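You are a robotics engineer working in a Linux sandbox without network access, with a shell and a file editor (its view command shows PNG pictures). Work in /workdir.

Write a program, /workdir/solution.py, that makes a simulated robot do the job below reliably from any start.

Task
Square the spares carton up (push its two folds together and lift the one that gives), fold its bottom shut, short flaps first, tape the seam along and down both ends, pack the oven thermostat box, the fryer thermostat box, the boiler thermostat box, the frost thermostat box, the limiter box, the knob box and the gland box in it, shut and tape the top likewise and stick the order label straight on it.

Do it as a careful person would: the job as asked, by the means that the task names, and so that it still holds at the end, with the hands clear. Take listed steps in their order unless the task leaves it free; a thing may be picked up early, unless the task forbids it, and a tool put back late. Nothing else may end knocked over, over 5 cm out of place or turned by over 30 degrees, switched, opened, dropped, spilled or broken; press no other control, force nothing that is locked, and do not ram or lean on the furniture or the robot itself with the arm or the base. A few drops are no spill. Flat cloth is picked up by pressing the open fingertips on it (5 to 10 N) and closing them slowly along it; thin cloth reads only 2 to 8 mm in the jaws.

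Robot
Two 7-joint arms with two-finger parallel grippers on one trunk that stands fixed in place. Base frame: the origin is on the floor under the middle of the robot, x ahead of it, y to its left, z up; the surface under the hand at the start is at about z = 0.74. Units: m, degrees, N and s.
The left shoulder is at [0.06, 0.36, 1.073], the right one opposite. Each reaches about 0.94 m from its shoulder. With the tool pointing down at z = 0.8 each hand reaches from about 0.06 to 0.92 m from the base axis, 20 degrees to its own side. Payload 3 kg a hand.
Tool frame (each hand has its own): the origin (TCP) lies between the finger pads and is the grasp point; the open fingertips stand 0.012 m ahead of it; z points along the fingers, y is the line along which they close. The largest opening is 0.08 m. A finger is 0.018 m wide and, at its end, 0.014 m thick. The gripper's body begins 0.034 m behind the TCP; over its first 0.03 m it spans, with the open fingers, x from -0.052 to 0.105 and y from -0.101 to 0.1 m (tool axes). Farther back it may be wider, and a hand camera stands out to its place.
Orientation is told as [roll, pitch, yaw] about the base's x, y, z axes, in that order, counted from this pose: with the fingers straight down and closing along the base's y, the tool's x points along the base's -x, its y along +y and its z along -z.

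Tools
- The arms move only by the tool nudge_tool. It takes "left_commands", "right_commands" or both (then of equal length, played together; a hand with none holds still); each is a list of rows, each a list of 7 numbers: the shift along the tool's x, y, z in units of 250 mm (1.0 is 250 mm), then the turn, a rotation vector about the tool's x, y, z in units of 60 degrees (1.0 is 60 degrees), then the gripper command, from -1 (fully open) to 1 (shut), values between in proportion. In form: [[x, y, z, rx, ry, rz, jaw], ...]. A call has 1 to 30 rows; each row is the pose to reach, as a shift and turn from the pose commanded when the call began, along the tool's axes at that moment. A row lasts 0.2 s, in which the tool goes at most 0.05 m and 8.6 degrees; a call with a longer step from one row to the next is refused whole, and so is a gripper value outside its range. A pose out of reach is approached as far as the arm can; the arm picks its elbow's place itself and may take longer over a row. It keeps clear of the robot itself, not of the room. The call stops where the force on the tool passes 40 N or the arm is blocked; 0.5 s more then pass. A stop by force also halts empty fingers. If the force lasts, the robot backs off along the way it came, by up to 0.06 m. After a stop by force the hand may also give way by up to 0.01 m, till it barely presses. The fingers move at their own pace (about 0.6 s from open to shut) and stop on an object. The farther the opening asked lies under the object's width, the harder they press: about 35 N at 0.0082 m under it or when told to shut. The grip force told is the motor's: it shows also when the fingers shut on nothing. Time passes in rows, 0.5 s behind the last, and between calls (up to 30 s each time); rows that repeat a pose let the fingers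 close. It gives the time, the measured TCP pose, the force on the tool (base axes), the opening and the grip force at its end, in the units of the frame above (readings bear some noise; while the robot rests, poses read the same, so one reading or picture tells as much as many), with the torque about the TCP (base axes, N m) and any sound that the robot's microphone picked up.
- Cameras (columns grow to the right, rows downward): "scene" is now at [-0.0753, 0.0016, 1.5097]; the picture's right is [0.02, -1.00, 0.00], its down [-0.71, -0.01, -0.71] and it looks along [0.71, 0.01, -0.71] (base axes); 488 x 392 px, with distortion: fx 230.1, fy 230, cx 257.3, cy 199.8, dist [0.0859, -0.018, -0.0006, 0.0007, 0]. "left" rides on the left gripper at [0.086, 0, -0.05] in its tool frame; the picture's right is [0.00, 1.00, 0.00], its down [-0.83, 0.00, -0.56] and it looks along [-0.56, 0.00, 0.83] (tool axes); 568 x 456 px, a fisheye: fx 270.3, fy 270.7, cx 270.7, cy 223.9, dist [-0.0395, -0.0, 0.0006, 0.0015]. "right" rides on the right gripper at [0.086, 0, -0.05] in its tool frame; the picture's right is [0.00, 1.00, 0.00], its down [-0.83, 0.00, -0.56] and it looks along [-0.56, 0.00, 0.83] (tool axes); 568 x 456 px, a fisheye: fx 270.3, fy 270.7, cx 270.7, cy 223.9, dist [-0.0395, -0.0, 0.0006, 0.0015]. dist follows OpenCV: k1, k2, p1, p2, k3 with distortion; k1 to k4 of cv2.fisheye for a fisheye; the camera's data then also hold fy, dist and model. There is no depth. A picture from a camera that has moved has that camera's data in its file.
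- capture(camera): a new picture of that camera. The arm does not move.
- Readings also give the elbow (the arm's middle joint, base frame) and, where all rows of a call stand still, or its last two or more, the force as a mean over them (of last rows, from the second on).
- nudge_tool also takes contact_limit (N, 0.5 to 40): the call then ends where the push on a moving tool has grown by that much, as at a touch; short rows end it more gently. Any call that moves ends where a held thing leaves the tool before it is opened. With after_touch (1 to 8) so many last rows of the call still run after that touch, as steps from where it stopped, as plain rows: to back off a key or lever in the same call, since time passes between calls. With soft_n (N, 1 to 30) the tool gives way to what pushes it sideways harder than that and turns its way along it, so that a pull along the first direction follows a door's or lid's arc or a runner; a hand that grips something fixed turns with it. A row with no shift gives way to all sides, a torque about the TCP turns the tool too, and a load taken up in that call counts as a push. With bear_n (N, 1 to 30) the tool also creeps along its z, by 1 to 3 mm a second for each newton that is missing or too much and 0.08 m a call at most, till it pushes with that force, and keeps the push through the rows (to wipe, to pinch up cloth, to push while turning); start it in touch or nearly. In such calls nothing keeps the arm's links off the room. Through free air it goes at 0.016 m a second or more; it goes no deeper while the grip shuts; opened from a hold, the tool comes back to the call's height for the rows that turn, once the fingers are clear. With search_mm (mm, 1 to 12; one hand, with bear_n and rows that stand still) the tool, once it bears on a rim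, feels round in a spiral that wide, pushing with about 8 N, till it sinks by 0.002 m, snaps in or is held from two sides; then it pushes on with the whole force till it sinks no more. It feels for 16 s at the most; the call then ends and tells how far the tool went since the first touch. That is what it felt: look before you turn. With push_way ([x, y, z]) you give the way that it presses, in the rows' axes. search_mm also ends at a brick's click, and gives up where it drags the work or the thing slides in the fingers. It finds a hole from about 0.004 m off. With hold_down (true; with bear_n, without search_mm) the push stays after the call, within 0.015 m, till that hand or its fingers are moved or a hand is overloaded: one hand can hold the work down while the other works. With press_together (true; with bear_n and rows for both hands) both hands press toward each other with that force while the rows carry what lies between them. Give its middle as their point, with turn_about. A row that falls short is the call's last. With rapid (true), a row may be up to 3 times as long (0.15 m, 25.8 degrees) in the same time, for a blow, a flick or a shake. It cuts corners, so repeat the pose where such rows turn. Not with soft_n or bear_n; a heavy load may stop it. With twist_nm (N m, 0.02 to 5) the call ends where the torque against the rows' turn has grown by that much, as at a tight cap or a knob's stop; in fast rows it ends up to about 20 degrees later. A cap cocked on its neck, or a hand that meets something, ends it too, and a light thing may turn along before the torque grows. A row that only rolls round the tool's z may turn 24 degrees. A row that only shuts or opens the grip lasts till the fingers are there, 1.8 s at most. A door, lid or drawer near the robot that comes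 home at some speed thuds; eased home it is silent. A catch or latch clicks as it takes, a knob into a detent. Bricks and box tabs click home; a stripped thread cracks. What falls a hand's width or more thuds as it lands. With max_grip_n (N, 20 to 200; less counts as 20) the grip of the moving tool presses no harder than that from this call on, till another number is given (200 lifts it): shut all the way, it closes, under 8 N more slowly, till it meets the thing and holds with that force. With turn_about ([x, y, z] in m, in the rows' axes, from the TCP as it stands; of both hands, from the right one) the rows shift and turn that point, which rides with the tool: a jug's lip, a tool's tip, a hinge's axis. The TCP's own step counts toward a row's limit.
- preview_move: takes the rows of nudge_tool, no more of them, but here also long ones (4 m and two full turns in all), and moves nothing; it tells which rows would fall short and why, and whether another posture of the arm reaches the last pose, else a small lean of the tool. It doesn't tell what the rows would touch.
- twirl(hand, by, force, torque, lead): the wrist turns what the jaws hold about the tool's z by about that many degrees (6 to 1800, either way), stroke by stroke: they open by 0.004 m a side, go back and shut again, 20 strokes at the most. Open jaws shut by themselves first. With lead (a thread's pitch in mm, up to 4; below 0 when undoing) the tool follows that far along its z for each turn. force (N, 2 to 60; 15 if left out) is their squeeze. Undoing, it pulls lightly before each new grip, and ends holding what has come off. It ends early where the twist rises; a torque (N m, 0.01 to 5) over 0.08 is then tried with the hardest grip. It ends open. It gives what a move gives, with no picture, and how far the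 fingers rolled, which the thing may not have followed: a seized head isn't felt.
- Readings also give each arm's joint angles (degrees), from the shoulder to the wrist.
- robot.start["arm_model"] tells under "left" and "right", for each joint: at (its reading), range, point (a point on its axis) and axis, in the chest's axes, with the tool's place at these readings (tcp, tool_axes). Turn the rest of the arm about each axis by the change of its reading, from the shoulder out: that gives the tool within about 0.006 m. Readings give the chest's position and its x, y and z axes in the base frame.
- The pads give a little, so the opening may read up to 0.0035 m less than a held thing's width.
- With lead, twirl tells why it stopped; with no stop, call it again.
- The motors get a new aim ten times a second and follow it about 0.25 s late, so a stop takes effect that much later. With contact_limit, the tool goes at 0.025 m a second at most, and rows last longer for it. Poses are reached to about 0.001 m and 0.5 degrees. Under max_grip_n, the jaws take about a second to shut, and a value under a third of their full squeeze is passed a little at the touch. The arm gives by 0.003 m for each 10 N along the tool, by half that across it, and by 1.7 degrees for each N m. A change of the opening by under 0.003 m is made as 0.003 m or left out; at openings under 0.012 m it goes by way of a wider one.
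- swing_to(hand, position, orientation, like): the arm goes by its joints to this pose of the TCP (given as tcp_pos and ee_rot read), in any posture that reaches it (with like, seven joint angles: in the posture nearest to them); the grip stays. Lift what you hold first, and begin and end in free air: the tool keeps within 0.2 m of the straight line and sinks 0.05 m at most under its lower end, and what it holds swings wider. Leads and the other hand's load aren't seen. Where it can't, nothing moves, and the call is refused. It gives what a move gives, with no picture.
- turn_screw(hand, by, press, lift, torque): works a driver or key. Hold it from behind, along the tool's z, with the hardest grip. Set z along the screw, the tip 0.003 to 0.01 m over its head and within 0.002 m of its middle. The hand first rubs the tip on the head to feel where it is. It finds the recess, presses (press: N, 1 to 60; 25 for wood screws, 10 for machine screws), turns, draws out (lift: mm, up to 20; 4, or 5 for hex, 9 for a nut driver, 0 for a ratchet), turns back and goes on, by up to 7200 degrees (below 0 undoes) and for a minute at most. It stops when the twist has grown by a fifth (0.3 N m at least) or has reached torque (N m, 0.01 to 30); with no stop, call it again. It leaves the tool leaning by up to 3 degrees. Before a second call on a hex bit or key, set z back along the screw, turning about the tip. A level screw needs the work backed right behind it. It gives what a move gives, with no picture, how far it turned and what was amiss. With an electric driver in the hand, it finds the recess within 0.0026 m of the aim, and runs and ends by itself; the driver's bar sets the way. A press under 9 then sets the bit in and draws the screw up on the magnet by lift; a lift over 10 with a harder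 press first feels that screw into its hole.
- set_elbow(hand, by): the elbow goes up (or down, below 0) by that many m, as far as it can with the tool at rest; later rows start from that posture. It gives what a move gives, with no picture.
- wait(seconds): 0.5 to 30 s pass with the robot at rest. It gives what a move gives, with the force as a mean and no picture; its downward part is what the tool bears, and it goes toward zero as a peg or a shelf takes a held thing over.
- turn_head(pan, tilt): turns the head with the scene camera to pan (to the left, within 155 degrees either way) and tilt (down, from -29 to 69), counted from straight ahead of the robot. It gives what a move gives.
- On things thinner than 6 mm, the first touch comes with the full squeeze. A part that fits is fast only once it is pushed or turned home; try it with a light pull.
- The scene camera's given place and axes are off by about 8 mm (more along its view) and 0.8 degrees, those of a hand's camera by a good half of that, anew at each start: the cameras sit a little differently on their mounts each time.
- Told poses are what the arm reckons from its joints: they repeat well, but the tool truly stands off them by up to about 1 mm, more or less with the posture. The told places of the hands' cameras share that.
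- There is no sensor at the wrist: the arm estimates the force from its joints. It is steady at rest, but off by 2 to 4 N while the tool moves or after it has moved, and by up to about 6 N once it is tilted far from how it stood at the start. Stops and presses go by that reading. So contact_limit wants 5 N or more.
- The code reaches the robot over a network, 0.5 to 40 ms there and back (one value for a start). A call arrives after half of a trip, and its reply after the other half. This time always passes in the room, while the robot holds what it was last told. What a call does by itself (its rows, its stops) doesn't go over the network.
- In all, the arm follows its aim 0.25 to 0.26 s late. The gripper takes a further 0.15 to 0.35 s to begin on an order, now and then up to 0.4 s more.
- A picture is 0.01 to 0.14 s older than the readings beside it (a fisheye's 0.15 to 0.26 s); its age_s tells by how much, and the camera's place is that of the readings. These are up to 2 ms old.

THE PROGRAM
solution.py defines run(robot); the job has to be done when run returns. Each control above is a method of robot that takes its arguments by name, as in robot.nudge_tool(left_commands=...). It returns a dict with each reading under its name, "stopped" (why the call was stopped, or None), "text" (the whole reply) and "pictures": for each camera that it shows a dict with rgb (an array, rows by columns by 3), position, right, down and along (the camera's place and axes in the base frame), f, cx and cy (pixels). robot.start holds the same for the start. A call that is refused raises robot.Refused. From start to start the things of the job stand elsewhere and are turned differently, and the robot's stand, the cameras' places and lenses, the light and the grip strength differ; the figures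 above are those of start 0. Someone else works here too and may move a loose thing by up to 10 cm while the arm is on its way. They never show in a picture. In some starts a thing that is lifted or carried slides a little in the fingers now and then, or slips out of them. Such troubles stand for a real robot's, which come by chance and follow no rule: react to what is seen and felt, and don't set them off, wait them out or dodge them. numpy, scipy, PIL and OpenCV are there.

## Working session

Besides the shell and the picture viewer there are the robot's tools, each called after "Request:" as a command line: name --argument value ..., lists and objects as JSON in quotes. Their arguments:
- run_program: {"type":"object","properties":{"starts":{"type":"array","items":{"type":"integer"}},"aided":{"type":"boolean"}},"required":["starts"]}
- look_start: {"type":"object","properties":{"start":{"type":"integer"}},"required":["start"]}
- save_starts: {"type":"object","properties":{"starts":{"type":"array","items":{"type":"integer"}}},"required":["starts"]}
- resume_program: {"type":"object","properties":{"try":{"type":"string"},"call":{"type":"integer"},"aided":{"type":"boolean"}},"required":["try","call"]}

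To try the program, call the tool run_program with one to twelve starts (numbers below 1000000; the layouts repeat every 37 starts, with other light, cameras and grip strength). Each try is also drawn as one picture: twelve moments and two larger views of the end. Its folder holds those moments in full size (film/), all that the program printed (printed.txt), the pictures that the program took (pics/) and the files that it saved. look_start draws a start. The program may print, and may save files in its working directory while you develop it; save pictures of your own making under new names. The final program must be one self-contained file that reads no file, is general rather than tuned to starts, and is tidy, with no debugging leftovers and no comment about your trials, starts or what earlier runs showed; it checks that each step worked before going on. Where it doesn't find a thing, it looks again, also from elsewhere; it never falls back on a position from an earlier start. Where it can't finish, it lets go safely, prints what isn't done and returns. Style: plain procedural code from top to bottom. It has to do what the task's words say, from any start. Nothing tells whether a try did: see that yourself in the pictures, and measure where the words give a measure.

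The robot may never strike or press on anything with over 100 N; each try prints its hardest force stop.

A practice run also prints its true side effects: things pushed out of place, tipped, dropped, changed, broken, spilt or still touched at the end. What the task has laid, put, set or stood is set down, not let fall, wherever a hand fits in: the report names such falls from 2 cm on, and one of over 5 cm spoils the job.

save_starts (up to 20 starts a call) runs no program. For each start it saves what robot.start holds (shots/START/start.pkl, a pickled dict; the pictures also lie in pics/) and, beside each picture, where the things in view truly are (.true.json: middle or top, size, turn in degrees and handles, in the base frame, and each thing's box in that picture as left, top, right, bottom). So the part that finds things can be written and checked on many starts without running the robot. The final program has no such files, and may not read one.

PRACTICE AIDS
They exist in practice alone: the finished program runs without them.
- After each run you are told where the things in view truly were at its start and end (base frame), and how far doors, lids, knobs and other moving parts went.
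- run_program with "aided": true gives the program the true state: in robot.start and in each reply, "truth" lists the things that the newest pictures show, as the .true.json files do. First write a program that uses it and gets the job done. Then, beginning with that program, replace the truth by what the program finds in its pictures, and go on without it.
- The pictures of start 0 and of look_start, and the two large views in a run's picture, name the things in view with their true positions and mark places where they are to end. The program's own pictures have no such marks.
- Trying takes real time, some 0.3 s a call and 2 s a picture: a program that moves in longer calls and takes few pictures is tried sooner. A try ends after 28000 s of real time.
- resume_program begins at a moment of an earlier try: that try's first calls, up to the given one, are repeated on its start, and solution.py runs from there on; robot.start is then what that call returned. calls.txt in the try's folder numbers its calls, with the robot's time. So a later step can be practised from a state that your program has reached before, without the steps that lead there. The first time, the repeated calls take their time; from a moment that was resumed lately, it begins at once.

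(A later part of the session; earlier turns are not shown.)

```bash
cd /workdir/dev; cat vision.py see.py
```

```text
# ---------------------------------------------------------------- seeing

PAINTS = {'red': (-15, 13, 0.42), 'orange': (15, 37, 0.7), 'yellow': (39, 66, 0.66),  # hue from, to; least saturation in the shade
          'green': (111, 155, 0.48), 'blue': (200, 240, 0.38), 'purple': (250, 312, 0.24)}
COLOURS = {'card': (10, 48, 0.33), **PAINTS}
Prism = namedtuple('Prism', 'colour corners edges')  # corners: one end face, then the other; edges: those to use, or None for all
Fit = namedtuple('Fit', 'values share')  # share: how much of the outline was seen where it should be


def view_of(camera, picture):
    rgb = cv2.GaussianBlur(picture['rgb'].astype(np.float32) / 255, (0, 0), 0.6)
    return SimpleNamespace(camera=camera, lens=picture, rgb=rgb, hsv=cv2.cvtColor(rgb, cv2.COLOR_RGB2HSV), masks={})


def look(*cameras):
    replies = [S.robot.capture(camera=camera) for camera in cameras]
    for camera, reply in zip(cameras, replies): record(camera, reply)  #DEV
    return [view_of(camera, reply['pictures'][camera]) for camera, reply in zip(cameras, replies)]


def look_down(hand, p, yaw=0, height=1.14):
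    """The view of an upright hand from above p."""
    over(hand, p, upright(yaw), 0.08, height=height)
    grip(hand, 0.08, 1)
    return look(hand)


def placed(view, mounts=None):
    """The camera's place and axes, corrected for how it sits on its mount."""
    mount = (mounts or S.mounts).get(view.camera, np.zeros(6))
    axes = np.column_stack([view.lens[key] for key in ('right', 'down', 'along')])
    return view.lens['position'] + axes @ mount[:3], axes @ cv2.Rodrigues(mount[3:])[0]


def project(view, points, mounts=None):
    (eye, axes), lens = placed(view, mounts), view.lens
    q, k = (points - eye) @ axes, lens['dist']
    if lens['model'] == 'fisheye':
        off = np.hypot(q[..., 0], q[..., 1]) + 1e-9
        t = np.arctan2(off, q[..., 2])
        xy = q[..., :2] * (t * np.polyval([*k[3::-1], 1], t * t) / off)[..., None]
    else:
        a, b = np.moveaxis(np.clip(q[..., :2] / np.maximum(q[..., 2:], 1e-3), -1.4, 1.4), -1, 0)
        r = a * a + b * b
        s = np.polyval([k[4], k[1], k[0], 1], r)
        xy = np.stack([a * s + 2 * k[2] * a * b + k[3] * (r + 2 * a * a), b * s + 2 * k[3] * a * b + k[2] * (r + 2 * b * b)], -1)
    return xy * A(lens['f'], lens['fy']) + A(lens['cx'], lens['cy'])


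def in_sight(view, uv):
    """Which pixels lie in the picture and, for a hand's camera, within its round and clear of the palm."""
    rows, columns = view.rgb.shape[:2]
    inside = (uv > 3).all(-1) & (uv < (columns - 4, rows - 4)).all(-1)
    if view.camera == 'scene':
        return inside
    return inside & (np.linalg.norm(uv - (view.lens['cx'], view.lens['cy']), axis=-1) < 0.99 * view.lens['f']) & (uv[..., 1] < 0.82 * rows)


def sample(image, uv):
    return cv2.remap(image, uv.astype(np.float32), None, cv2.INTER_LINEAR)


def mask(view, colour):
    """How well each pixel matches a colour, from 0 to 1; white counts in doublings of brightness. A label counts with the paint round it."""
    if colour == 'white' and colour not in view.masks:
        view.masks[colour] = np.log2(view.rgb.min(2) + 0.04)
    elif colour not in view.masks:
        (low, high, pale), (hue, saturation, value) = COLOURS[colour], np.moveaxis(view.hsv, -1, 0)
        pale = np.minimum(pale, 0.26 * np.percentile(value, 99) / (value + 0.001))  # paint looks paler in the glare of a lamp
        margins = [((high - low) / 2 - np.abs(near(hue - (low + high) / 2, 0))) / 6, (saturation - pale) / 0.1, (value - 0.06) / 0.03]
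        match = view.masks[colour] = np.clip(0.5 + np.min(margins, axis=0), 0, 1).astype(np.float32)
        if colour in PAINTS:
            blobs = cv2.morphologyEx(np.uint8(match > 0.5), cv2.MORPH_CLOSE, np.ones((3, 3)))
            for hull in map(cv2.convexHull, cv2.findContours(blobs, cv2.RETR_LIST, cv2.CHAIN_APPROX_SIMPLE)[0]):
                if cv2.arcLength(hull, True) < 0.4 * view.lens['f'] / (view.lens['position'][2] - TABLE - 0.04):
                    cv2.fillPoly(match, [hull], 1)
    return view.masks[colour]


def block(centre, yaw, size, z=TABLE):
    """The corners of a block that stands at height z."""
    foot = at(centre, z) + (A((1, -1, 0), (1, 1, 0), (-1, 1, 0), (-1, -1, 0)) * size / 2) @ rot(Z, yaw).T
    return np.vstack([foot, foot + size[2] * Z])


def outline(view, corners):
    """The edges of a prism that bound it in the picture, as pairs of corner numbers."""
    count, eye, middle = len(corners) // 2, placed(view)[0], corners.mean(0)
    ring, axis = np.arange(count), corners[count] - corners[0]
    normals = np.cross(corners[(ring + 1) % count] - corners[ring], axis)
    normals *= np.sign(((corners[ring] - middle) * normals).sum(1))[:, None]
    front = ((eye - corners[ring]) * normals).sum(1) > 0
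    ends = (eye - corners[0]) @ axis < 0, (eye - corners[count]) @ axis > 0
    return ([(i + end * count, (i + 1) % count + end * count) for end in (0, 1) for i in ring if front[i] != ends[end]]
            + [(i, i + count) for i in ring if front[i] != front[i - 1]])


def edge_marks(view, prism, radius):
    """Points of a prism's outline (as weights of its corners), the outward normals, and where along them the picture has that edge."""
    uv, weights = project(view, prism.corners), []
    for i, j in outline(view, prism.corners):
        if prism.edges is None or (i, j) in prism.edges:
            count = int(np.clip(np.linalg.norm(uv[i] - uv[j]) / 4, 1, 30))
            for t in 0.05 + 0.9 * (np.arange(count) + 0.5) / count:
                weights.append([(1 - s) * np.eye(len(uv))[i] + s * np.eye(len(uv))[j] for s in (t, t + 0.01)])
    weights = np.reshape(weights, (-1, 2, len(uv)))
    weights = weights[in_sight(view, project(view, weights[:, 0] @ prism.corners))]
    if not len(weights):
        return weights[:, 0], np.zeros((0, 2)), np.zeros(0), 0
    here, ahead = np.moveaxis(project(view, weights @ prism.corners), 1, 0)
    normals = (ahead - here)[:, ::-1] * (1, -1)
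    inward = project(view, 0.99 * weights[:, 0] @ prism.corners + 0.01 * prism.corners.mean(0)) - here
    normals *= (-np.sign((normals * inward).sum(1)) / (np.linalg.norm(normals, axis=1) + 1e-9))[:, None]
    offsets = np.arange(-radius - 3, radius + 3.1, 0.5)
    line = here[:, None] + offsets[:, None] * normals[:, None]
    drop = correlate1d(sample(mask(view, prism.colour), line), [1, 1, 1, 1, 1, 0, 0, 0, -1, -1, -1, -1, -1], axis=1) / 5
    best = np.argmax(np.where(np.abs(offsets) <= radius, drop - 0.15 * np.abs(offsets) / radius, -1), axis=1)
    steep = np.square(np.gradient(sample(view.rgb, line), axis=1)).sum(2) ** 2 * (np.abs(offsets - offsets[best][:, None]) <= 2) + 1e-20
    spots = (here * normals).sum(1) + steep @ offsets / steep.sum(1)
    found = drop[np.arange(len(best)), best] > 0.35
    return weights[found, 0], normals[found], spots[found], len(found)


def fit(views, model, start, spread, reach=0.02, mounts=lambda values: {}):
    """Adjust a model's values, from start and by about spread, until its outline lies on edges found within reach of it."""
    values = np.array(start, float)
    scales = [view.lens['f'] / np.linalg.norm(model(values)[0].corners.mean(0) - view.lens['position']) for view in views]

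    def misses(values):
        prisms = model(values)
        return np.concatenate([((project(view, weights @ prisms[k].corners, mounts(values)) * normals).sum(1) - spots) / radius
                               for view, k, radius, weights, normals, spots, _ in marks])

    for within in (reach, reach / 2, reach / 4, 0.002):
        S.mounts.update(mounts(values))
        radii = [max(3, round(within * scale)) for scale in scales]
        marks = [(view, k, radius, *edge_marks(view, prism, radius)) for view, radius in zip(views, radii) for k, prism in enumerate(model(values))]
        for strict in (1.5, 3, 4):
            miss = misses(values)
            slopes = np.column_stack([misses(values + 1e-3 * step) - miss for step in np.diag(spread)]) / 1e-3
            trust = 9 / (1 + (strict * miss) ** 2)
            values = values - spread * np.linalg.solve(slopes.T * trust @ slopes + np.eye(len(values)), slopes.T @ (trust * miss) + (values - start) / spread)
    S.mounts.update(mounts(values))
    return Fit(values, (np.abs(misses(values)) < 0.5).sum() / max(12, sum(mark[-1] for mark in marks)))


def best_fit(views, model, starts, spread, reach=0.02, enough=1):
    """The best of the fits from several starts, or the first that is good enough."""
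    best = Fit(None, -1)
    for start in starts:
        best = max(best, fit(views, model, start, spread, reach), key=lambda found: found.share)
        if best.share > enough:
            break
    return best


def patches(views, colour, z, size, area, count=3):
    """The middles of the patches of about this size that stand out most in a colour, at height z in an area (x from, to, y from, to)."""
    x, y = np.meshgrid(np.arange(*area[:2], 0.004), np.arange(*area[2:], 0.004))
    points, match, found = np.stack([x, y, np.full_like(x, z)], -1), 0, []
    for view in views:
        uv = project(view, points)
        seen = in_sight(view, uv).astype(np.float32)
        if colour == 'white':
            seen *= np.max([sample(mask(view, paint), uv) for paint in PAINTS], axis=0) < 0.5
        inner, outer = (cv2.GaussianBlur(seen * sample(mask(view, colour), uv), (0, 0), sigma) / (cv2.GaussianBlur(seen, (0, 0), sigma) + 1e-6)
                        for sigma in (size / 0.016, size / 0.006))
        match = match + (inner - outer) * cv2.GaussianBlur(seen, (0, 0), size / 0.016)
    while len(found) < count and match.max() > 0.06:
        found.append(at(points.reshape(-1, 3)[match.argmax()], 0))
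        match[np.hypot(x - found[-1][0], y - found[-1][1]) < size] = 0
    return found


# ---------------------------------------------------------------- finding the things

def flat_carton(v):
    """The outer edges of the flat carton's upper flaps; the short ones slope down to the left fold."""
    prisms = []
    for side, rim in ((1, [(1, 2), (5, 6)]), (-1, [(3, 0), (7, 4)])):
        long, short = (block(at(v, 0) + rot(Z, v[2]) @ A(along, side * (0.051 + depth / 2), 0), v[2], A(length, depth, CARD), TABLE + 0.01)
                       for along, length, depth in ((0.085, 0.233, 0.085), (-0.12, 0.163, 0.0825)))
        prisms += [Prism('card', long, rim + [(0, 1), (4, 5)]), Prism('card', short - 0.006 * np.outer([0, 0, 1, 1] * 2, Z), [(2, 3), (6, 7)])]
    return prisms


def flat_carton_in(views):
    """The middle and turn of the flat carton, or None."""
    starts = [(*p[:2], yaw) for p in patches(views, 'card', TABLE + 0.01, 0.3, (0.4, 0.92, -0.45, 0.5), 2) for yaw in range(-170, 0, 20)]
    found = best_fit(views, flat_carton, starts, A(0.05, 0.05, 20), 0.05, 0.9)
    return A(*found.values[:2], near(found.values[2], -90, 180)) if found.share > 0.6 else None


def adjust_cameras(views, flat):
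    """Work out from several views of the flat carton how the cameras sit on their mounts, and where it truly lies."""
    cameras = sorted({view.camera for view in views})
    spread = np.r_[0.02, 0.02, 3, np.ravel([A(0.003, 0.003, 0.005, 0.005, 0.005, 0.005) * (2 if camera == 'scene' else 1) for camera in cameras])]
    found = fit(views, flat_carton, np.r_[flat, np.zeros(6 * len(cameras))], spread, 0.035, lambda v: dict(zip(cameras, v[3:].reshape(-1, 6))))
    print('   cameras', round(found.share, 2), *[mm(m) for m in S.mounts.values()])  #DEV
    if found.share < 0.8:
        S.mounts.clear()
        raise Trouble('the views of the flat carton do not agree')
    return found.values[:3]


def standing_carton(v):
    """The upright edges of the walls and the edges that rest on the table, for a place, a turn and a skew."""
    def ring(long, wide, z):
        return at(v, z) + A((1, -1), (1, 1), (-1, 1), (-1, -1)) @ A((LONG + long) * way(v[2]), (WIDE + wide) * way(v[2] + 90 + v[3]))

    return [Prism('card', np.vstack([ring(0.0023, 0.0023, z) for z in (S.top - 0.1, S.top - 0.008)]), [(i, i + 4) for i in range(4)]),
            Prism('card', np.vstack([ring(0.0012, 0.003, z) for z in (TABLE + 0.002, S.top)]), [(i, (i + 1) % 4) for i in range(4)])]


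def see_carton(views, skew=3):
    """Note where the standing carton is in these views; gives its place, turn and skew as they appear, or None."""
    offsets = sorted(product(np.arange(-0.12, 0.13, 0.04), repeat=2), key=lambda offset: np.hypot(*offset))
    starts = [(*(S.centre[:2] + offset), S.yaw + turn, 0) for offset in offsets for turn in (0, 90, 25, -25, 65, -65)]
    found = best_fit(views, standing_carton, starts, A(0.03, 0.03, 15, skew), 0.03, 0.72)
    if found.share > 0.6:
        S.centre, S.yaw = at(found.values, 0), found.values[2] + found.values[3] * (skew < 5 and abs(sin(found.values[2])) > 0.7)
        chk_carton(found)  #DEV
        return found.values


def find_carton(skew=3):
    """Stand back and look at the carton from both sides."""
    for aside in (0, 0.08, -0.08):
        stand_back(aside * X)
        views = look('left', 'right')
        seen = see_carton(views, skew)
        if seen is not None:
            return views, seen
    raise Trouble('the carton is not standing where it should')


def long_flap_angle(views, seen, far):
    """How far the long flap that is away from the robot, or toward it, is folded in."""
    along, inn = way(seen[2]), way(near(seen[2] + 90 + seen[3], 180 * far, 180))

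    def flap(v):
        out, face = inn * sin(v[0]) + Z * cos(v[0]), Z * sin(v[0]) - inn * cos(v[0])
        end = at(seen, S.top - CARD) - WIDE * inn + A(0 * out, FLAP * out, FLAP * out + CARD * face, CARD * face)
        return [Prism('card', np.vstack([end - (LONG - 0.003) * along, end + (LONG - 0.003) * along]), [(0, 1), (2, 3), (4, 5), (6, 7), (1, 5), (2, 6)])]

    return best_fit(views, flap, [[angle] for angle in range(-15, 65, 6)], A(10), 0.008).values[0]


def short_flaps_down(views):
    """Whether each side view has an edge where its short flap ends when it lies level."""
    steps = []
    for view in views:
        inn = inward(view.camera, way(S.yaw))
        strip = np.linspace(-0.015, 0.015, 9)[:, None, None] * np.cross(Z, inn) + np.arange(-0.03, 0.02, 0.002)[:, None] * inn
        colours = np.log(sample(view.rgb, project(view, at(S.centre, S.top - 0.002) + (FLAP - LONG) * inn + strip)) + 0.04)
        steps.append(np.median(np.abs(colours[:, 6:] - colours[:, :-6]).max(axis=(1, 2))))
    print('   shorts', np.round(steps, 2))  #DEV
    return min(steps) > 0.4


def seam_is_taped(views):
    """Whether the seam is covered from end to end by something of a deeper colour than the flaps beside it."""
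    along = way(S.yaw)
    points = at(S.centre, S.top) + np.linspace(-0.11, 0.11, 23)[:, None] * along + A(-0.055, -0.01, 0.01, 0.055)[:, None, None] * np.cross(Z, along)
    depths = [sample(view.hsv[..., 1], project(view, points)) for view in views]
    covered = np.any([depth[1:3].min(0) > np.median(depth[::3]) + 0.08 for depth in depths], axis=0)
    print('   seam', covered.mean(), [np.round([d[1:3].min(), np.median(d[1:3]), np.median(d[::3])], 2) for d in depths])  #DEV
    return covered.mean() > 0.85


def box_model(name, size, depth=1.0):
    """A box's outline down to a share of its height, for its sides may be too dark to show its colour."""
    return lambda v: [Prism(BOXES[name][0], block(v, v[2], A(1, 1, depth) * size, TABLE + (1 - depth) * size[2]), None)]


def in_the_open(view, place):
    """Whether what is seen at this place stands out on the dark table, and is no part of the carton or of the tape gun."""
    gun = Block(S.gun[0] + rot(Z, S.gun[1]) @ A(0.042, 0.017, 0), S.gun[1], (0.307, 0.125, 0.058))
    carton, p = packing_carton() if S.top else Block(S.flat, S.flat[2], (0.41, 0.275, 0.04)), at(place, TABLE + 0.03)
    rings = p + A(0.018, 0.06)[:, None, None] * np.array([way(angle) for angle in range(0, 360, 30)])
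    inner, outer = np.median(sample(view.hsv[..., 2], project(view, rings)), axis=1)
    return inner > outer and clearance(np.linspace(p, view.lens['position'], 40), [gun, carton]) > 0.002


def box_in(views, name, area):
    """The box that fits the views best within an area, lying on whichever face, and how well it does."""
    colour, a, b, c = BOXES[name]
    best, last = (0, None), S.boxes.get(name)
    places = [place for place in patches(views, colour, TABLE + 0.035, 0.06, area, 8) if in_the_open(views[0], place)][:3]
    plain = ([(*last.centre[:2], last.yaw)] if last else []) + [(*place[:2], yaw) for place in places for yaw in range(0, 180, 30)]
    shaken = [(*(place + 0.015 * way(aside))[:2], yaw) for place in places[:2] for aside in range(0, 360, 90) for yaw in range(15, 180, 30)]
    for starts, (size, doubt), depth in product((plain, shaken), (((a, b, c), 0), ((c, b, a), 0.15), ((c, a, b), 0.15)), (1, 0.01)):
        if best[0] < (0.93 if starts is plain else 0.8) - doubt:
            found = best_fit(views, box_model(name, size, depth), starts, A(0.02, 0.02, 40), 0.014, 0.93)
            if found.share - doubt > best[0] and in_the_open(views[0], found.values):
                best = found.share - doubt, Block(at(found.values, 0), found.values[2], size)
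    return best


def find_boxes(names, least=0.5):
    """Look down on the left part of the table, from one place after another, until these boxes have been seen well."""
    best = dict.fromkeys(names, (least, None))
    for tried, (x, y, yaw) in enumerate(((0.6, 0.32, 0), (0.72, 0.3, -60), (0.55, 0.16, 0), (0.62, 0.5, -100))):
        unsure = [name for name in names if best[name][0] < (0.82 if tried < 2 else 0.62) or not best[name][1]]
        views = look_down('left', A(x, y, 0), yaw) if unsure else []
        for name in unsure:
            best[name] = max(best[name], box_in(views, name, (0.44, 0.97, -0.2, 0.64)), key=lambda found: found[0])
            chk_box(name, *best[name], 0.005)  #DEV
    for name, (_, box) in best.items():
        need(box, f'the {name} box is not to be seen')
        S.boxes[name] = box


def lying_gun(v):
    """The red hub and handle of the tape gun, for the place of its grip and its turn."""
    hub, handle = (at(v, 0) + rot(Z, v[2]) @ offset for offset in (at(HUB, 0.794), -0.045 * X))
    ring = hub + 0.037 * np.array([way(angle) for angle in range(0, 360, 15)])
    return [Prism('red', np.vstack([ring - 0.003 * Z, ring]), None),
            Prism('red', block(handle, v[2], A(0.13, 0.021, 0.022), 0.76), [(1, 2), (2, 3), (3, 0), (5, 6), (6, 7), (7, 4)])]


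def gun_in(views):
    """The place of the gun's grip and its turn, or None."""
    hubs = patches(views, 'red', 0.794, 0.08, (0.44, 0.97, -0.62, 0))
    starts = [(*(hub - 0.082 * way(yaw + 19))[:2], yaw) for hub in hubs for yaw in (0, 12, -12, 24, -24, 36, -36, 48, -48)]
    found = best_fit(views, lying_gun, starts, A(0.02, 0.02, 15), 0.015, 0.95)
    if found.share > 0.8:
        chk_gun(found)  #DEV
        return at(found.values, 0), found.values[2]


def slide_in_jaws(views):
    """How far the held gun has slid along its handle."""
    p, R = pose('right')

    def handle(v):
        return [Prism('red', p + block(A(0.053 + v[0], v[1]), 0, A(0.113, 0.021, 0.025), -0.013) @ BRACE @ R.T, None)]

    found = best_fit(views, handle, [(slide, 0) for slide in (0, -0.03, -0.06)], A(0.02, 0.005), enough=0.7)
    print('   slide', mm(found.values), round(found.share, 2)); gun_truth('gun start')  #DEV
    need(found.share > 0.5, 'the tape gun does not sit well in the jaws')
    return found.values[0]


def label_in(views, z=LABEL_Z, area=(0.45, 0.9, -0.7, -0.22), raised=0.0):
    """The middle of the label and the way its long side runs, or None. Its near end may be raised."""
    def sheet(v):
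        return [Prism('white', block(v, v[2], A(0.114 - raised / 8, 0.076, 0.0002), z) + raised * np.outer([0, 0, 1, 1] * 2, Z), None)]

    starts = [(*p[:2], heading) for p in patches(views, 'white', z, 0.09, area) for heading in (0, 25, -25, 50, -50, 75, -75)]
    found = best_fit(views, sheet, starts, A(0.02, 0.02, 30), 0.02, 0.95)
    if found.share > (0.55 if raised else 0.7):
        chk_label(found)  #DEV
        return at(found.values, 0), near(found.values[2], 0, 180)


def around(p, reach):
    return np.repeat(p[:2], 2) + reach * A(-1, 1, -1, 1)


def find_on_right(what, thing_in, views):
    """Find a thing in these views, or else by looking down on the right part of the table from other places."""
    found = thing_in(views)
    for x, y, yaw in ((0.6, -0.36, 0), (0.68, -0.25, -30), (0.55, -0.5, 20)):
        found = found or thing_in(look_down('right', A(x, y, 0), yaw))
    need(found, f'the {what} is not to be seen')
    return found


def table_corner(views):
    """The table's front left corner, from the pale rim that runs round its top."""
    def rim(across, offsets, along, stretch):
        points = TABLE * Z + offsets[:, None, None] * across + stretch[:, None] * along
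        votes = 0
        for view in views:
            uv = project(view, points)
            bright, seen = sample(mask(view, 'white'), uv), in_sight(view, uv)
            ridge = bright - np.maximum(np.roll(bright, 4, 0), np.roll(bright, -4, 0))
            votes = votes + (np.clip(ridge, 0, 0.5) * seen).sum(1)
        return offsets[4 + votes[4:-4].argmax()]

    return A(rim(X, np.arange(0.34, 0.6, 0.005), Y, np.arange(-0.4, 0.45, 0.01)), rim(Y, np.arange(0.42, 0.8, 0.005), X, np.arange(0.52, 0.9, 0.01)), 0)
```

```bash
cd /workdir/dev; cat job.py label.py
```

```text
# ---------------------------------------------------------------- the carton

def clasp(axis, most):
    """Close both hands in along the axis until they press firmly on what is between them."""
    for _ in range(int(most / 0.002)):
        if sum(lag(hand) @ inward(hand, axis) for hand in SIDE) > 0.008:
            return True
        both(lambda hand: shifted(hand, 0.002 * inward(hand, axis)), hold=1)
    return False


def carry(legs, step=0.012, turn=4):
    """Move both hands as one body; a leg is the place of their middle and their turn from now."""
    middle = (S.aim['left'][0] + S.aim['right'][0]) / 2
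    both(lambda hand: [(p + T @ (S.aim[hand][0] - middle), T @ S.aim[hand][1]) for p, T in legs], step=step, turn=turn)


def half_span(opened):
    """Half the distance between the two folds of a tube that is opened by this angle."""
    return np.sqrt(LONG ** 2 + WIDE ** 2 + 2 * LONG * WIDE * cos(opened))


def square_up():
    """Push the folds together, lift the right one, open the tube to its stop and stand it bottom up."""
    yaw, spot, u = S.flat[2], S.spot, way(S.flat[2])
    middle = at(S.flat, 0) - 0.018 * np.cross(Z, u)
    corner = at(middle, TABLE + CARD + 0.0005) + (LONG - WIDE) * u

    def edge(hand, point, lean):
        return touching(point, leaning(SIDE[hand] * u, lean) @ rot(Z, 180), -0.009)

    def lying(opened, rocked, push, leans, up=0.0):
        folds = {'left': corner + 2 * LONG * (Z * sin(rocked) - u * cos(rocked)),
                 'right': corner + 2 * WIDE * (u * cos(opened - rocked) + Z * sin(opened - rocked)) - 0.002 * Z}
        squeeze = push * unit(folds['right'] - folds['left'])
        return {hand: edge(hand, folds[hand] + SIDE[hand] * squeeze + up * Z, lean) for hand, lean in zip(SIDE, leans)}

    def hanging(opened, leans):
        height = TABLE + 0.02 + 2 * LONG * WIDE * sin(opened) / half_span(opened)
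        return {hand: edge(hand, at(middle, height) - SIDE[hand] * half_span(opened) * u, lean) for hand, lean in zip(SIDE, leans)}

    def at_folds(push, up):
        return lying(2, 0, push, (9, 6.5), up).get

    def through(*stages, step=0.008):
        both(lambda hand: [stage[hand] for stage in stages], step=step, turn=4, hold=1)
        st('open')  #DEV
        return sum(lag(hand) @ inward(hand, u) for hand in SIDE)

    both(at_folds(-0.015, 0.12), jaw=0.03)
    for hand in SIDE:
        settle(hand)
    both(at_folds(-0.015, 0.07), step=0.02, hold=1)
    seen = fit(look('left', 'right'), flat_carton, S.flat, A(0.01, 0.01, 3), 0.01)
    print('   folds', round(seen.share, 2), mm(seen.values[:2] - S.flat[:2]), round(seen.values[2] - yaw, 1))  #DEV
    need(seen.share > 0.33 and np.linalg.norm(seen.values[:2] - S.flat[:2]) < 0.012, 'the carton is not where it was')
    both(at_folds(-0.008, 0.015), step=0.02)
    both(at_folds(-0.008, 0), step=0.004, hold=1)
    strain = through(lying(2, 0, 0.004, (9, 6.5)), step=0.003)
    print('   touch', round(strain, 4))  #DEV
    need(strain > 0.0015, 'the fingertips missed the folds')
    through(lying(6.5, 0, 0.004, (9, 6.5)), lying(6.5, 0, 0.008, (9, 6.5)), lying(8, 0, 0.011, (9, 7)), step=0.002)
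    strain = through(lying(13, 0, 0.009, (9, 9)), lying(20, 0, 0.007, (9, 11)), lying(32, 2, 0.004, (11, 11)), step=0.005)
    print('   strain', round(strain, 4))  #DEV
    if strain > 0.015:
        through(lying(20, 0, -0.001, (9, 11)), lying(2, 0, 0.001, (9, 6.5)))
        raise Trouble('the fold did not give')
    need(strain > 0.002, 'a fingertip slid off its fold')
    through(lying(40, 10, 0.003, (15, 11)), lying(50, 17, 0.002, (22, 15)), hanging(62, (30, 22)))
    elbows_up()
    through(hanging(76, (38, 30)), hanging(90, (45, 38)))
    elbows_up()
    through(hanging(105, (52, 46)), hanging(120, (58, 53)), hanging(135, (64, 60)))
    elbows_up()
    need(clasp(u, 0.02), 'the carton did not open between the hands')
    st('clasp')  #DEV
    held, over = (S.aim['left'][0] + S.aim['right'][0]) / 2, at(spot, 0.98) - 0.02 * X
    carry([(at(held, 0.95), np.eye(3)), (over, rot(Z, -90 - yaw))])
    carry([(over, rot(Y, roll)) for roll in (30, 60, 90)])
    st('rolled')  #DEV
    rolled = dict(S.aim)
    squeeze = half_span(135) - ((rolled['left'][0] + rolled['left'][1] @ A(-0.009, 0, 0.012)) - (rolled['right'][0] + rolled['right'][1] @ A(-0.009, 0, 0.012)))[1] / 2

    def standing(hand, opened, seam, z, push):
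        fold = LONG * way(seam) - WIDE * way(seam + opened - 180)
        R = rot(Z, (seam - 45) * (0.8 if hand == 'left' else -0.2)) @ rolled[hand][1]
        return touching(at(spot, z) + SIDE[hand] * (fold - push * unit(fold)), R, -0.009)

    both(lambda hand: [standing(hand, 135, seam, z, squeeze) for seam, z in ((45, 0.96), (56, 0.94), (68, 0.92))], step=0.01, turn=4)
    both(lambda hand: standing(hand, 135, 68, 0.897, squeeze), step=0.005)
    st('down')  #DEV
    both(lambda hand: [standing(hand, opened, seam, 0.897, 0) for opened, seam in ((125, 75), (112, 84), (100, 90), (75, 90))], step=0.008)
    st('eased', 't')  #DEV
    both(lambda hand: standing(hand, 65, 90, 0.897, -0.03), step=0.012)


def on_flap(hinge, inn, angle, radius):
    """A point on the outer face of a flap that is folded in by angle."""
    return hinge + radius * (inn * sin(angle) + Z * cos(angle)) + CARD * (Z * sin(angle) - inn * cos(angle))


def crease_shorts():
    """Fold both short flaps in with spread fingertips, which also squares the loose tube."""
    def fingers(hand, angle, back=0.0):
        inn = inward(hand, way(S.yaw))
        hinge = at(S.centre, S.top - 0.0065) - (LONG + back) * inn
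        return touching(on_flap(hinge, inn, angle, 0.03), leaning(inn, 72), -0.009)

    both(lambda hand: fingers(hand, 0, 0.06), jaw=0.06)
    both(lambda hand: [fingers(hand, angle) for angle in (0, 20, 40, 60, 80, 105)], step=0.006, hold=1)
    st('creased', 'b')  #DEV
    both(lambda hand: [fingers(hand, 70), fingers(hand, 35), fingers(hand, 35, 0.06)], step=0.012)


def crease_long(far, start):
    """One finger of each hand holds a short flap down while the other draws a long flap over it and presses it flat."""
    across = np.cross(inward('right', way(S.yaw)), Z) * (-1 if far else 1)

    def fingers(hand, deep, angle, roll, width, up=0.0, back=0.0):
        inn = inward(hand, way(S.yaw))
        R = rot(np.cross(Z, across), roll) @ leaning(inn, 72)
        hinge = at(S.centre, S.top - 0.0065 + up) - (LONG + back) * inn + (deep - WIDE) * across
        return touching(on_flap(hinge, inn, angle, 0.028), R, -0.009, -np.sign(R[2, 1]) * (width / 2 + 0.014))

    def curl(hands, keys, counts):
        rows = np.vstack([np.linspace(a, b, count + 1)[1:] for a, b, count in zip(keys, keys[1:], counts)])
        play({hand: [fingers(hand, *row) for row in rows] for hand in hands}, dict.fromkeys(hands, rows[:, 3]))
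        st('curled', 'bt'[S.top < 0.9])  #DEV

    before, held = (0.058, start, 17, 0.08, 0, 0.06), (0.069, 108, 17, 0.08, -0.005, 0)
    pinched, slid_out, flat = (0.069, 96, 64, 0.016, -0.005, 0), (0.122, 108, 25, 0.052, 0, 0), (0.122, 100, 2, 0.052, 0, 0)
    both(lambda hand: fingers(hand, *before), jaw=0.08)
    curl(SIDE, [before, (0.058, start, 17, 0.08, 0, 0), (0.069, 88, 17, 0.08, 0, 0), held, held], (7, 3 + (88 - start) // 10, 4, 1))
    curl(SIDE, [held, (0.069, 101, 56, 0.072, -0.005, 0), pinched], (9, 14))
    for hand in SIDE:
        curl([hand], [pinched, (0.073, 84, 60, 0.022, 0, 0), (0.093, 84, 44, 0.031, 0, 0), (0.122, 84, 25, 0.052, 0, 0), slid_out], (3, 3, 5, 3))
    curl(SIDE, [slid_out, flat, flat], (6, 1))
    curl(SIDE, [flat, (0.105, 90, 2, 0.052, 0.075, 0), (0.105, 90, 2, 0.052, 0.075, 0.07)], (7, 4))


def quarter_turn():
    """Two fingertips push the walls near opposite corners until the carton has turned left by a quarter."""
    askew = near(S.yaw, 0, 90)
    deep, broad = (WIDE, LONG) if abs(sin(S.yaw)) > 0.7 else (LONG, WIDE)

    def finger(hand, share, gap=0.0, back=0.0):
        arm = rot(Z, askew + share * (90 - askew)) @ A(deep + CARD + gap, broad - 0.014 + back, 0)
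        point = at(S.centre + share * (S.spot - S.centre) + SIDE[hand] * arm, S.top - 0.012)
        return touching(point, leaning(inward(hand, way(90 + askew * (1 - share))), 68), 0.009, 0.014)

    both(lambda hand: finger(hand, 0, 0.012, 0.07), jaw=0, hold=2, options={'max_grip_n': 200})
    both(lambda hand: finger(hand, 0, 0.012))
    both(lambda hand: [finger(hand, share) for share in np.linspace(0, 1, 19)], step=0.012, hold=1)
    both(lambda hand: finger(hand, 1, 0.06), step=0.02)
    S.centre, S.yaw = S.spot, S.yaw - askew + 90
    st('turned', 'bt'[S.top < 0.9])  #DEV


def hold_shut():
    """The left hand closes down on both long flaps, near the robot's end."""
    centre, top, along = S.centre, S.top, way(near(S.yaw, 0, 180))
    R = upright(azimuth(along))

    def tent(angle):
        return at(centre - 0.095 * along, top + 0.0095 + 0.072 * cos(angle) + CARD * sin(angle)), R

    angles = np.arange(45, 97, 3)
    gaps = np.minimum(0.08, 2 * (WIDE - 0.072 * sin(np.minimum(angles + 3, 90)) + CARD * cos(np.minimum(angles + 3, 90))))
    go(left=[(at(S.aim['left'][0], max(S.aim['left'][0][2], top + 0.14)), S.aim['left'][1]), (tent(0)[0] + 0.04 * Z, R)], jaws={'left': 0.08})
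    settle('left')
    go(left=tent(42), step=0.012)
    play({'left': [tent(angle) for angle in angles]}, {'left': gaps})
    st('tent', 'bt'[S.top < 0.9])  #DEV
    need(lag('left')[2] > -0.008, 'the flaps did not go down')


def palm(hand, middle, across, turned, half):
    """The pose of open fingertips against a side wall; turned by 180 degrees the camera is on top."""
    inn, dip = inward(hand, across), -12 * cos(turned)
    return middle - (half + 0.012 * cos(dip) + 0.009 * abs(sin(dip))) * inn, rot(across, turned - 180) @ leaning(inn, 90 - dip)


def take_between(z, turned):
    """Press the side walls between both hands at this height; gives the direction across them and half their distance."""
    line, wall = way(near(S.yaw, 90, 90)), (LONG if abs(sin(S.yaw)) > 0.7 else WIDE) + CARD
    both(lambda hand: [palm(hand, at(S.centre, 1.0), line, angle, wall + 0.14) for angle in (180, (180 + turned) / 2, turned)], jaw=0.07)
    both(lambda hand: [palm(hand, at(S.centre, z + up), line, turned, wall + gap) for up, gap in ((0.1, 0.012 + turned / 4000), (0, 0.012))], step=0.02)
    both(lambda hand: palm(hand, at(S.centre, z), line, turned, wall - 0.002), step=0.004, hold=1)
    need(clasp(line, 0.012), 'the carton was not between the hands')
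    return line, (S.aim['left'][0] - S.aim['right'][0]) @ line / 2 - 0.012 * cos(12) - 0.009 * sin(12) - 0.002


def release_at_spot(z, half):
    both(lambda hand: palm(hand, at(S.spot, z), Y, 180, half + 0.016), step=0.004)
    both(lambda hand: palm(hand, at(S.spot, z + 0.06), Y, 180, half + 0.06), step=0.02)
    S.centre, S.yaw = S.spot, 90 * round(S.yaw / 90)


def slide_back():
    """Slide the carton between both hands to the working spot and set it straight."""
    z = S.top - 0.034
    _, half = take_between(z, 180)
    both(lambda hand: palm(hand, at(S.spot, z), Y, 180, half + 0.002), step=0.008, turn=3, hold=1)
    release_at_spot(z, half)


def flip():
    """Lift the carton by its long walls and turn it over."""
    line, half = take_between(0.86, 0)
    st('clasp')  #DEV
    both(lambda hand: [palm(hand, at(p, z), across, 0, half) for p, z, across in ((S.centre, 0.86, line), (S.centre, 0.96, line), (S.spot, 0.96, Y))], step=0.012)
    both(lambda hand: [palm(hand, at(S.spot, 0.96), Y, turned, half) for turned in range(5, 181, 5)], step=0.012, hold=1)
    st('over')  #DEV
    both(lambda hand: palm(hand, at(S.spot, 0.826), Y, 180, half), step=0.012)
    both(lambda hand: palm(hand, at(S.spot, 0.811), Y, 180, half), step=0.004, hold=1)
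    S.top = TOP_UP
    release_at_spot(0.811, half)
    st('flipped', 't')  #DEV


def splay():
    """Bend both long top flaps outward, so that they lead the hand in."""
    def fingers(hand, out, z):
        inn = inward(hand, way(S.yaw + 90))
        return at(S.centre - out * inn, z), upright(azimuth(inn))

    both(lambda hand: [fingers(hand, 0.2, 1.0), fingers(hand, 0.064, 0.98), fingers(hand, 0.064, 0.917)], jaw=0.06)
    both(lambda hand: fingers(hand, WIDE + 0.023, 0.917), step=0.006, hold=1)
    st('splayed', 't')  #DEV
    both(lambda hand: [fingers(hand, 0.075, 0.917), fingers(hand, 0.075, 0.98), fingers(hand, 0.2, 1.0)], step=0.02)
    st('splayed', 't')  #DEV


def bring_to(seam):
    """Have the carton stand on the working spot with its seam along this azimuth; gives the last look at it."""
    for _ in range(5):
        views, seen = find_carton()
        askew = abs(near(S.yaw - seam, 0, 180))
        if abs(near(S.yaw, 0, 90)) > (20 if askew > 45 else 6) or np.linalg.norm(S.centre - S.spot) > (0.05 if askew > 45 else 0.025):
            slide_back()
        elif askew > 45:
            quarter_turn()
        else:
            return views, seen
    raise Trouble('the carton does not stay on the working spot')


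# ---------------------------------------------------------------- the label

LABEL_GRIP = A(-0.052, -0.030, 0)  # where it is pinched, from its middle


def sideways(heading, dip):
    """Tool axes of a hand that points along heading, dip degrees down, and closes from above and below."""
    z, x = way(heading) * cos(dip) - Z * sin(dip), way(heading + 90)
    return np.column_stack([x, np.cross(z, x), z])


def take_label():
    """Pinch the corner that stands out from the feeder and peel the label off."""
    centre, heading = S.label = find_on_right('label', label_in, look_down('right', *S.label, 0.98))
    R, p = sideways(heading + 75, 33), at(centre, LABEL_Z + 0.005) + rot(Z, heading) @ LABEL_GRIP
    before = p - 0.04 * way(heading + 75)
    go(right=[(at(S.aim['right'][0], 1.02), S.aim['right'][1]), (at(before, 1.0), R)], jaws={'right': 0.03})
    settle('right')
    go(right=(before, R), step=0.03)
    go(right=(p, R), step=0.01, hold=1)
    lb('in')  #DEV
    grip('right', 0, 3, max_grip_n=20)
    lb('shut')  #DEV
    go(right=[(p + 0.035 * Z, R), (p + 0.105 * Z + 0.02 * way(heading), R), (p + 0.145 * Z + 0.02 * way(heading), R)], step=0.005)
    lb('up')  #DEV


def on_flap_middle(x, y, z):
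    """A point counted from the middle of the right top flap, x along the seam."""
    return at(S.centre, S.top) + rot(Z, near(S.yaw, 0, 180)) @ A(x, y - WIDE / 2, z)


def lay_label():
    """Lower the label until its far end lies on the right flap; lift and turn it until it is seen to lie straight."""
    heading, target = near(S.yaw, 0, 180) - 2.3, on_flap_middle(0.003, 0.005, 0)  # it swings left as it is let go
    p, R = on_flap_middle(0.003, 0.006, 0.022) + rot(Z, heading) @ LABEL_GRIP, sideways(heading + 74, 0)
    go(right=[(at(S.aim['right'][0], 1.0), S.aim['right'][1]), (at(p - 0.12 * R[:, 2], 1.0), R)])
    settle('right')
    go(right=(p + 0.05 * Z, R), step=0.03)
    over('left', on_flap_middle(0.05, 0.03, 0), upright(heading), height=1.06)
    for _ in range(4):
        go(right=[(p + 0.03 * Z, R), (p, R)], step=0.005, hold=2)
        seen = label_in(look('left'), S.top + 0.006, around(target, 0.08), 0.016)
        need(seen, 'the label is not in the fingers')
        print('   laid', mm(seen[0] - target), round(seen[1] - heading, 1))  #DEV
        if abs(heading - seen[1]) < 1.5 and np.linalg.norm((target - seen[0])[:2]) < 0.005:
            return
        shift('right', 0.03 * Z, step=0.005)
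        turn = rot(Z, heading - seen[1])
        p, R = at(target + turn @ (p - seen[0]), p[2]), turn @ R
    go(right=[(p + 0.03 * Z, R), (p, R)], step=0.005, hold=2)


def let_label_go():
    """Hold the label's far half down with two fingertips and draw the other hand off it."""
    (p, R), heading = S.aim['right'], near(S.yaw, 0, 180)
    P = leaning(way(heading - 90), 25)

    def thumb(z):
        return touching(on_flap_middle(0.03, 0.013, z), P, -0.009)

    go(left=[(on_flap_middle(0.03, 0.1, 0.2), S.aim['left'][1]), thumb(0.1)], jaws={'left': 0.025})
    settle('left')
    go(left=thumb(0.02), step=0.02)
    go(left=thumb(-0.003), step=0.005, hold=1)
    lb('pressed')  #DEV
    grip('right', 0.013)
    go(right=(p + 0.006 * Z, R), jaws={'right': 0.02}, hold=3)
    lb('open')  #DEV
    go(right=(p + 0.008 * Z - 0.036 * R[:, 2], R), step=0.004)
    lb('out')  #DEV
    go(right=[(p + up * Z - back * R[:, 2], R) for up, back in ((0.04, 0.06), (0.14, 0.16))], step=0.03)
    shift('left', 0.03 * Z, step=0.01)


def label_on_carton():
    find_carton()
    return label_in(look_down('left', S.centre - 0.04 * X, 0, 1.05), S.top, around(S.centre, 0.1))


def press_label(centre, heading):
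    """Press the label on along its middle and then along its sides; wiping would drag the carton."""
    def spot(x, z):
        return at(centre + x * way(heading), S.top + z), upright(heading)

    go(left=spot(0.046, 0.04), jaws={'left': 0})
    for width, direction in ((0, -1), (0.04, 1)):
        dabs = product(direction * np.linspace(-0.044, 0.044, 5), (0.02, 0.016, 0.012, 0.009, 0.009, 0.02, 0.02))
        go(left=[spot(*dab) for dab in dabs], jaws={'left': width}, step=0.024)
```

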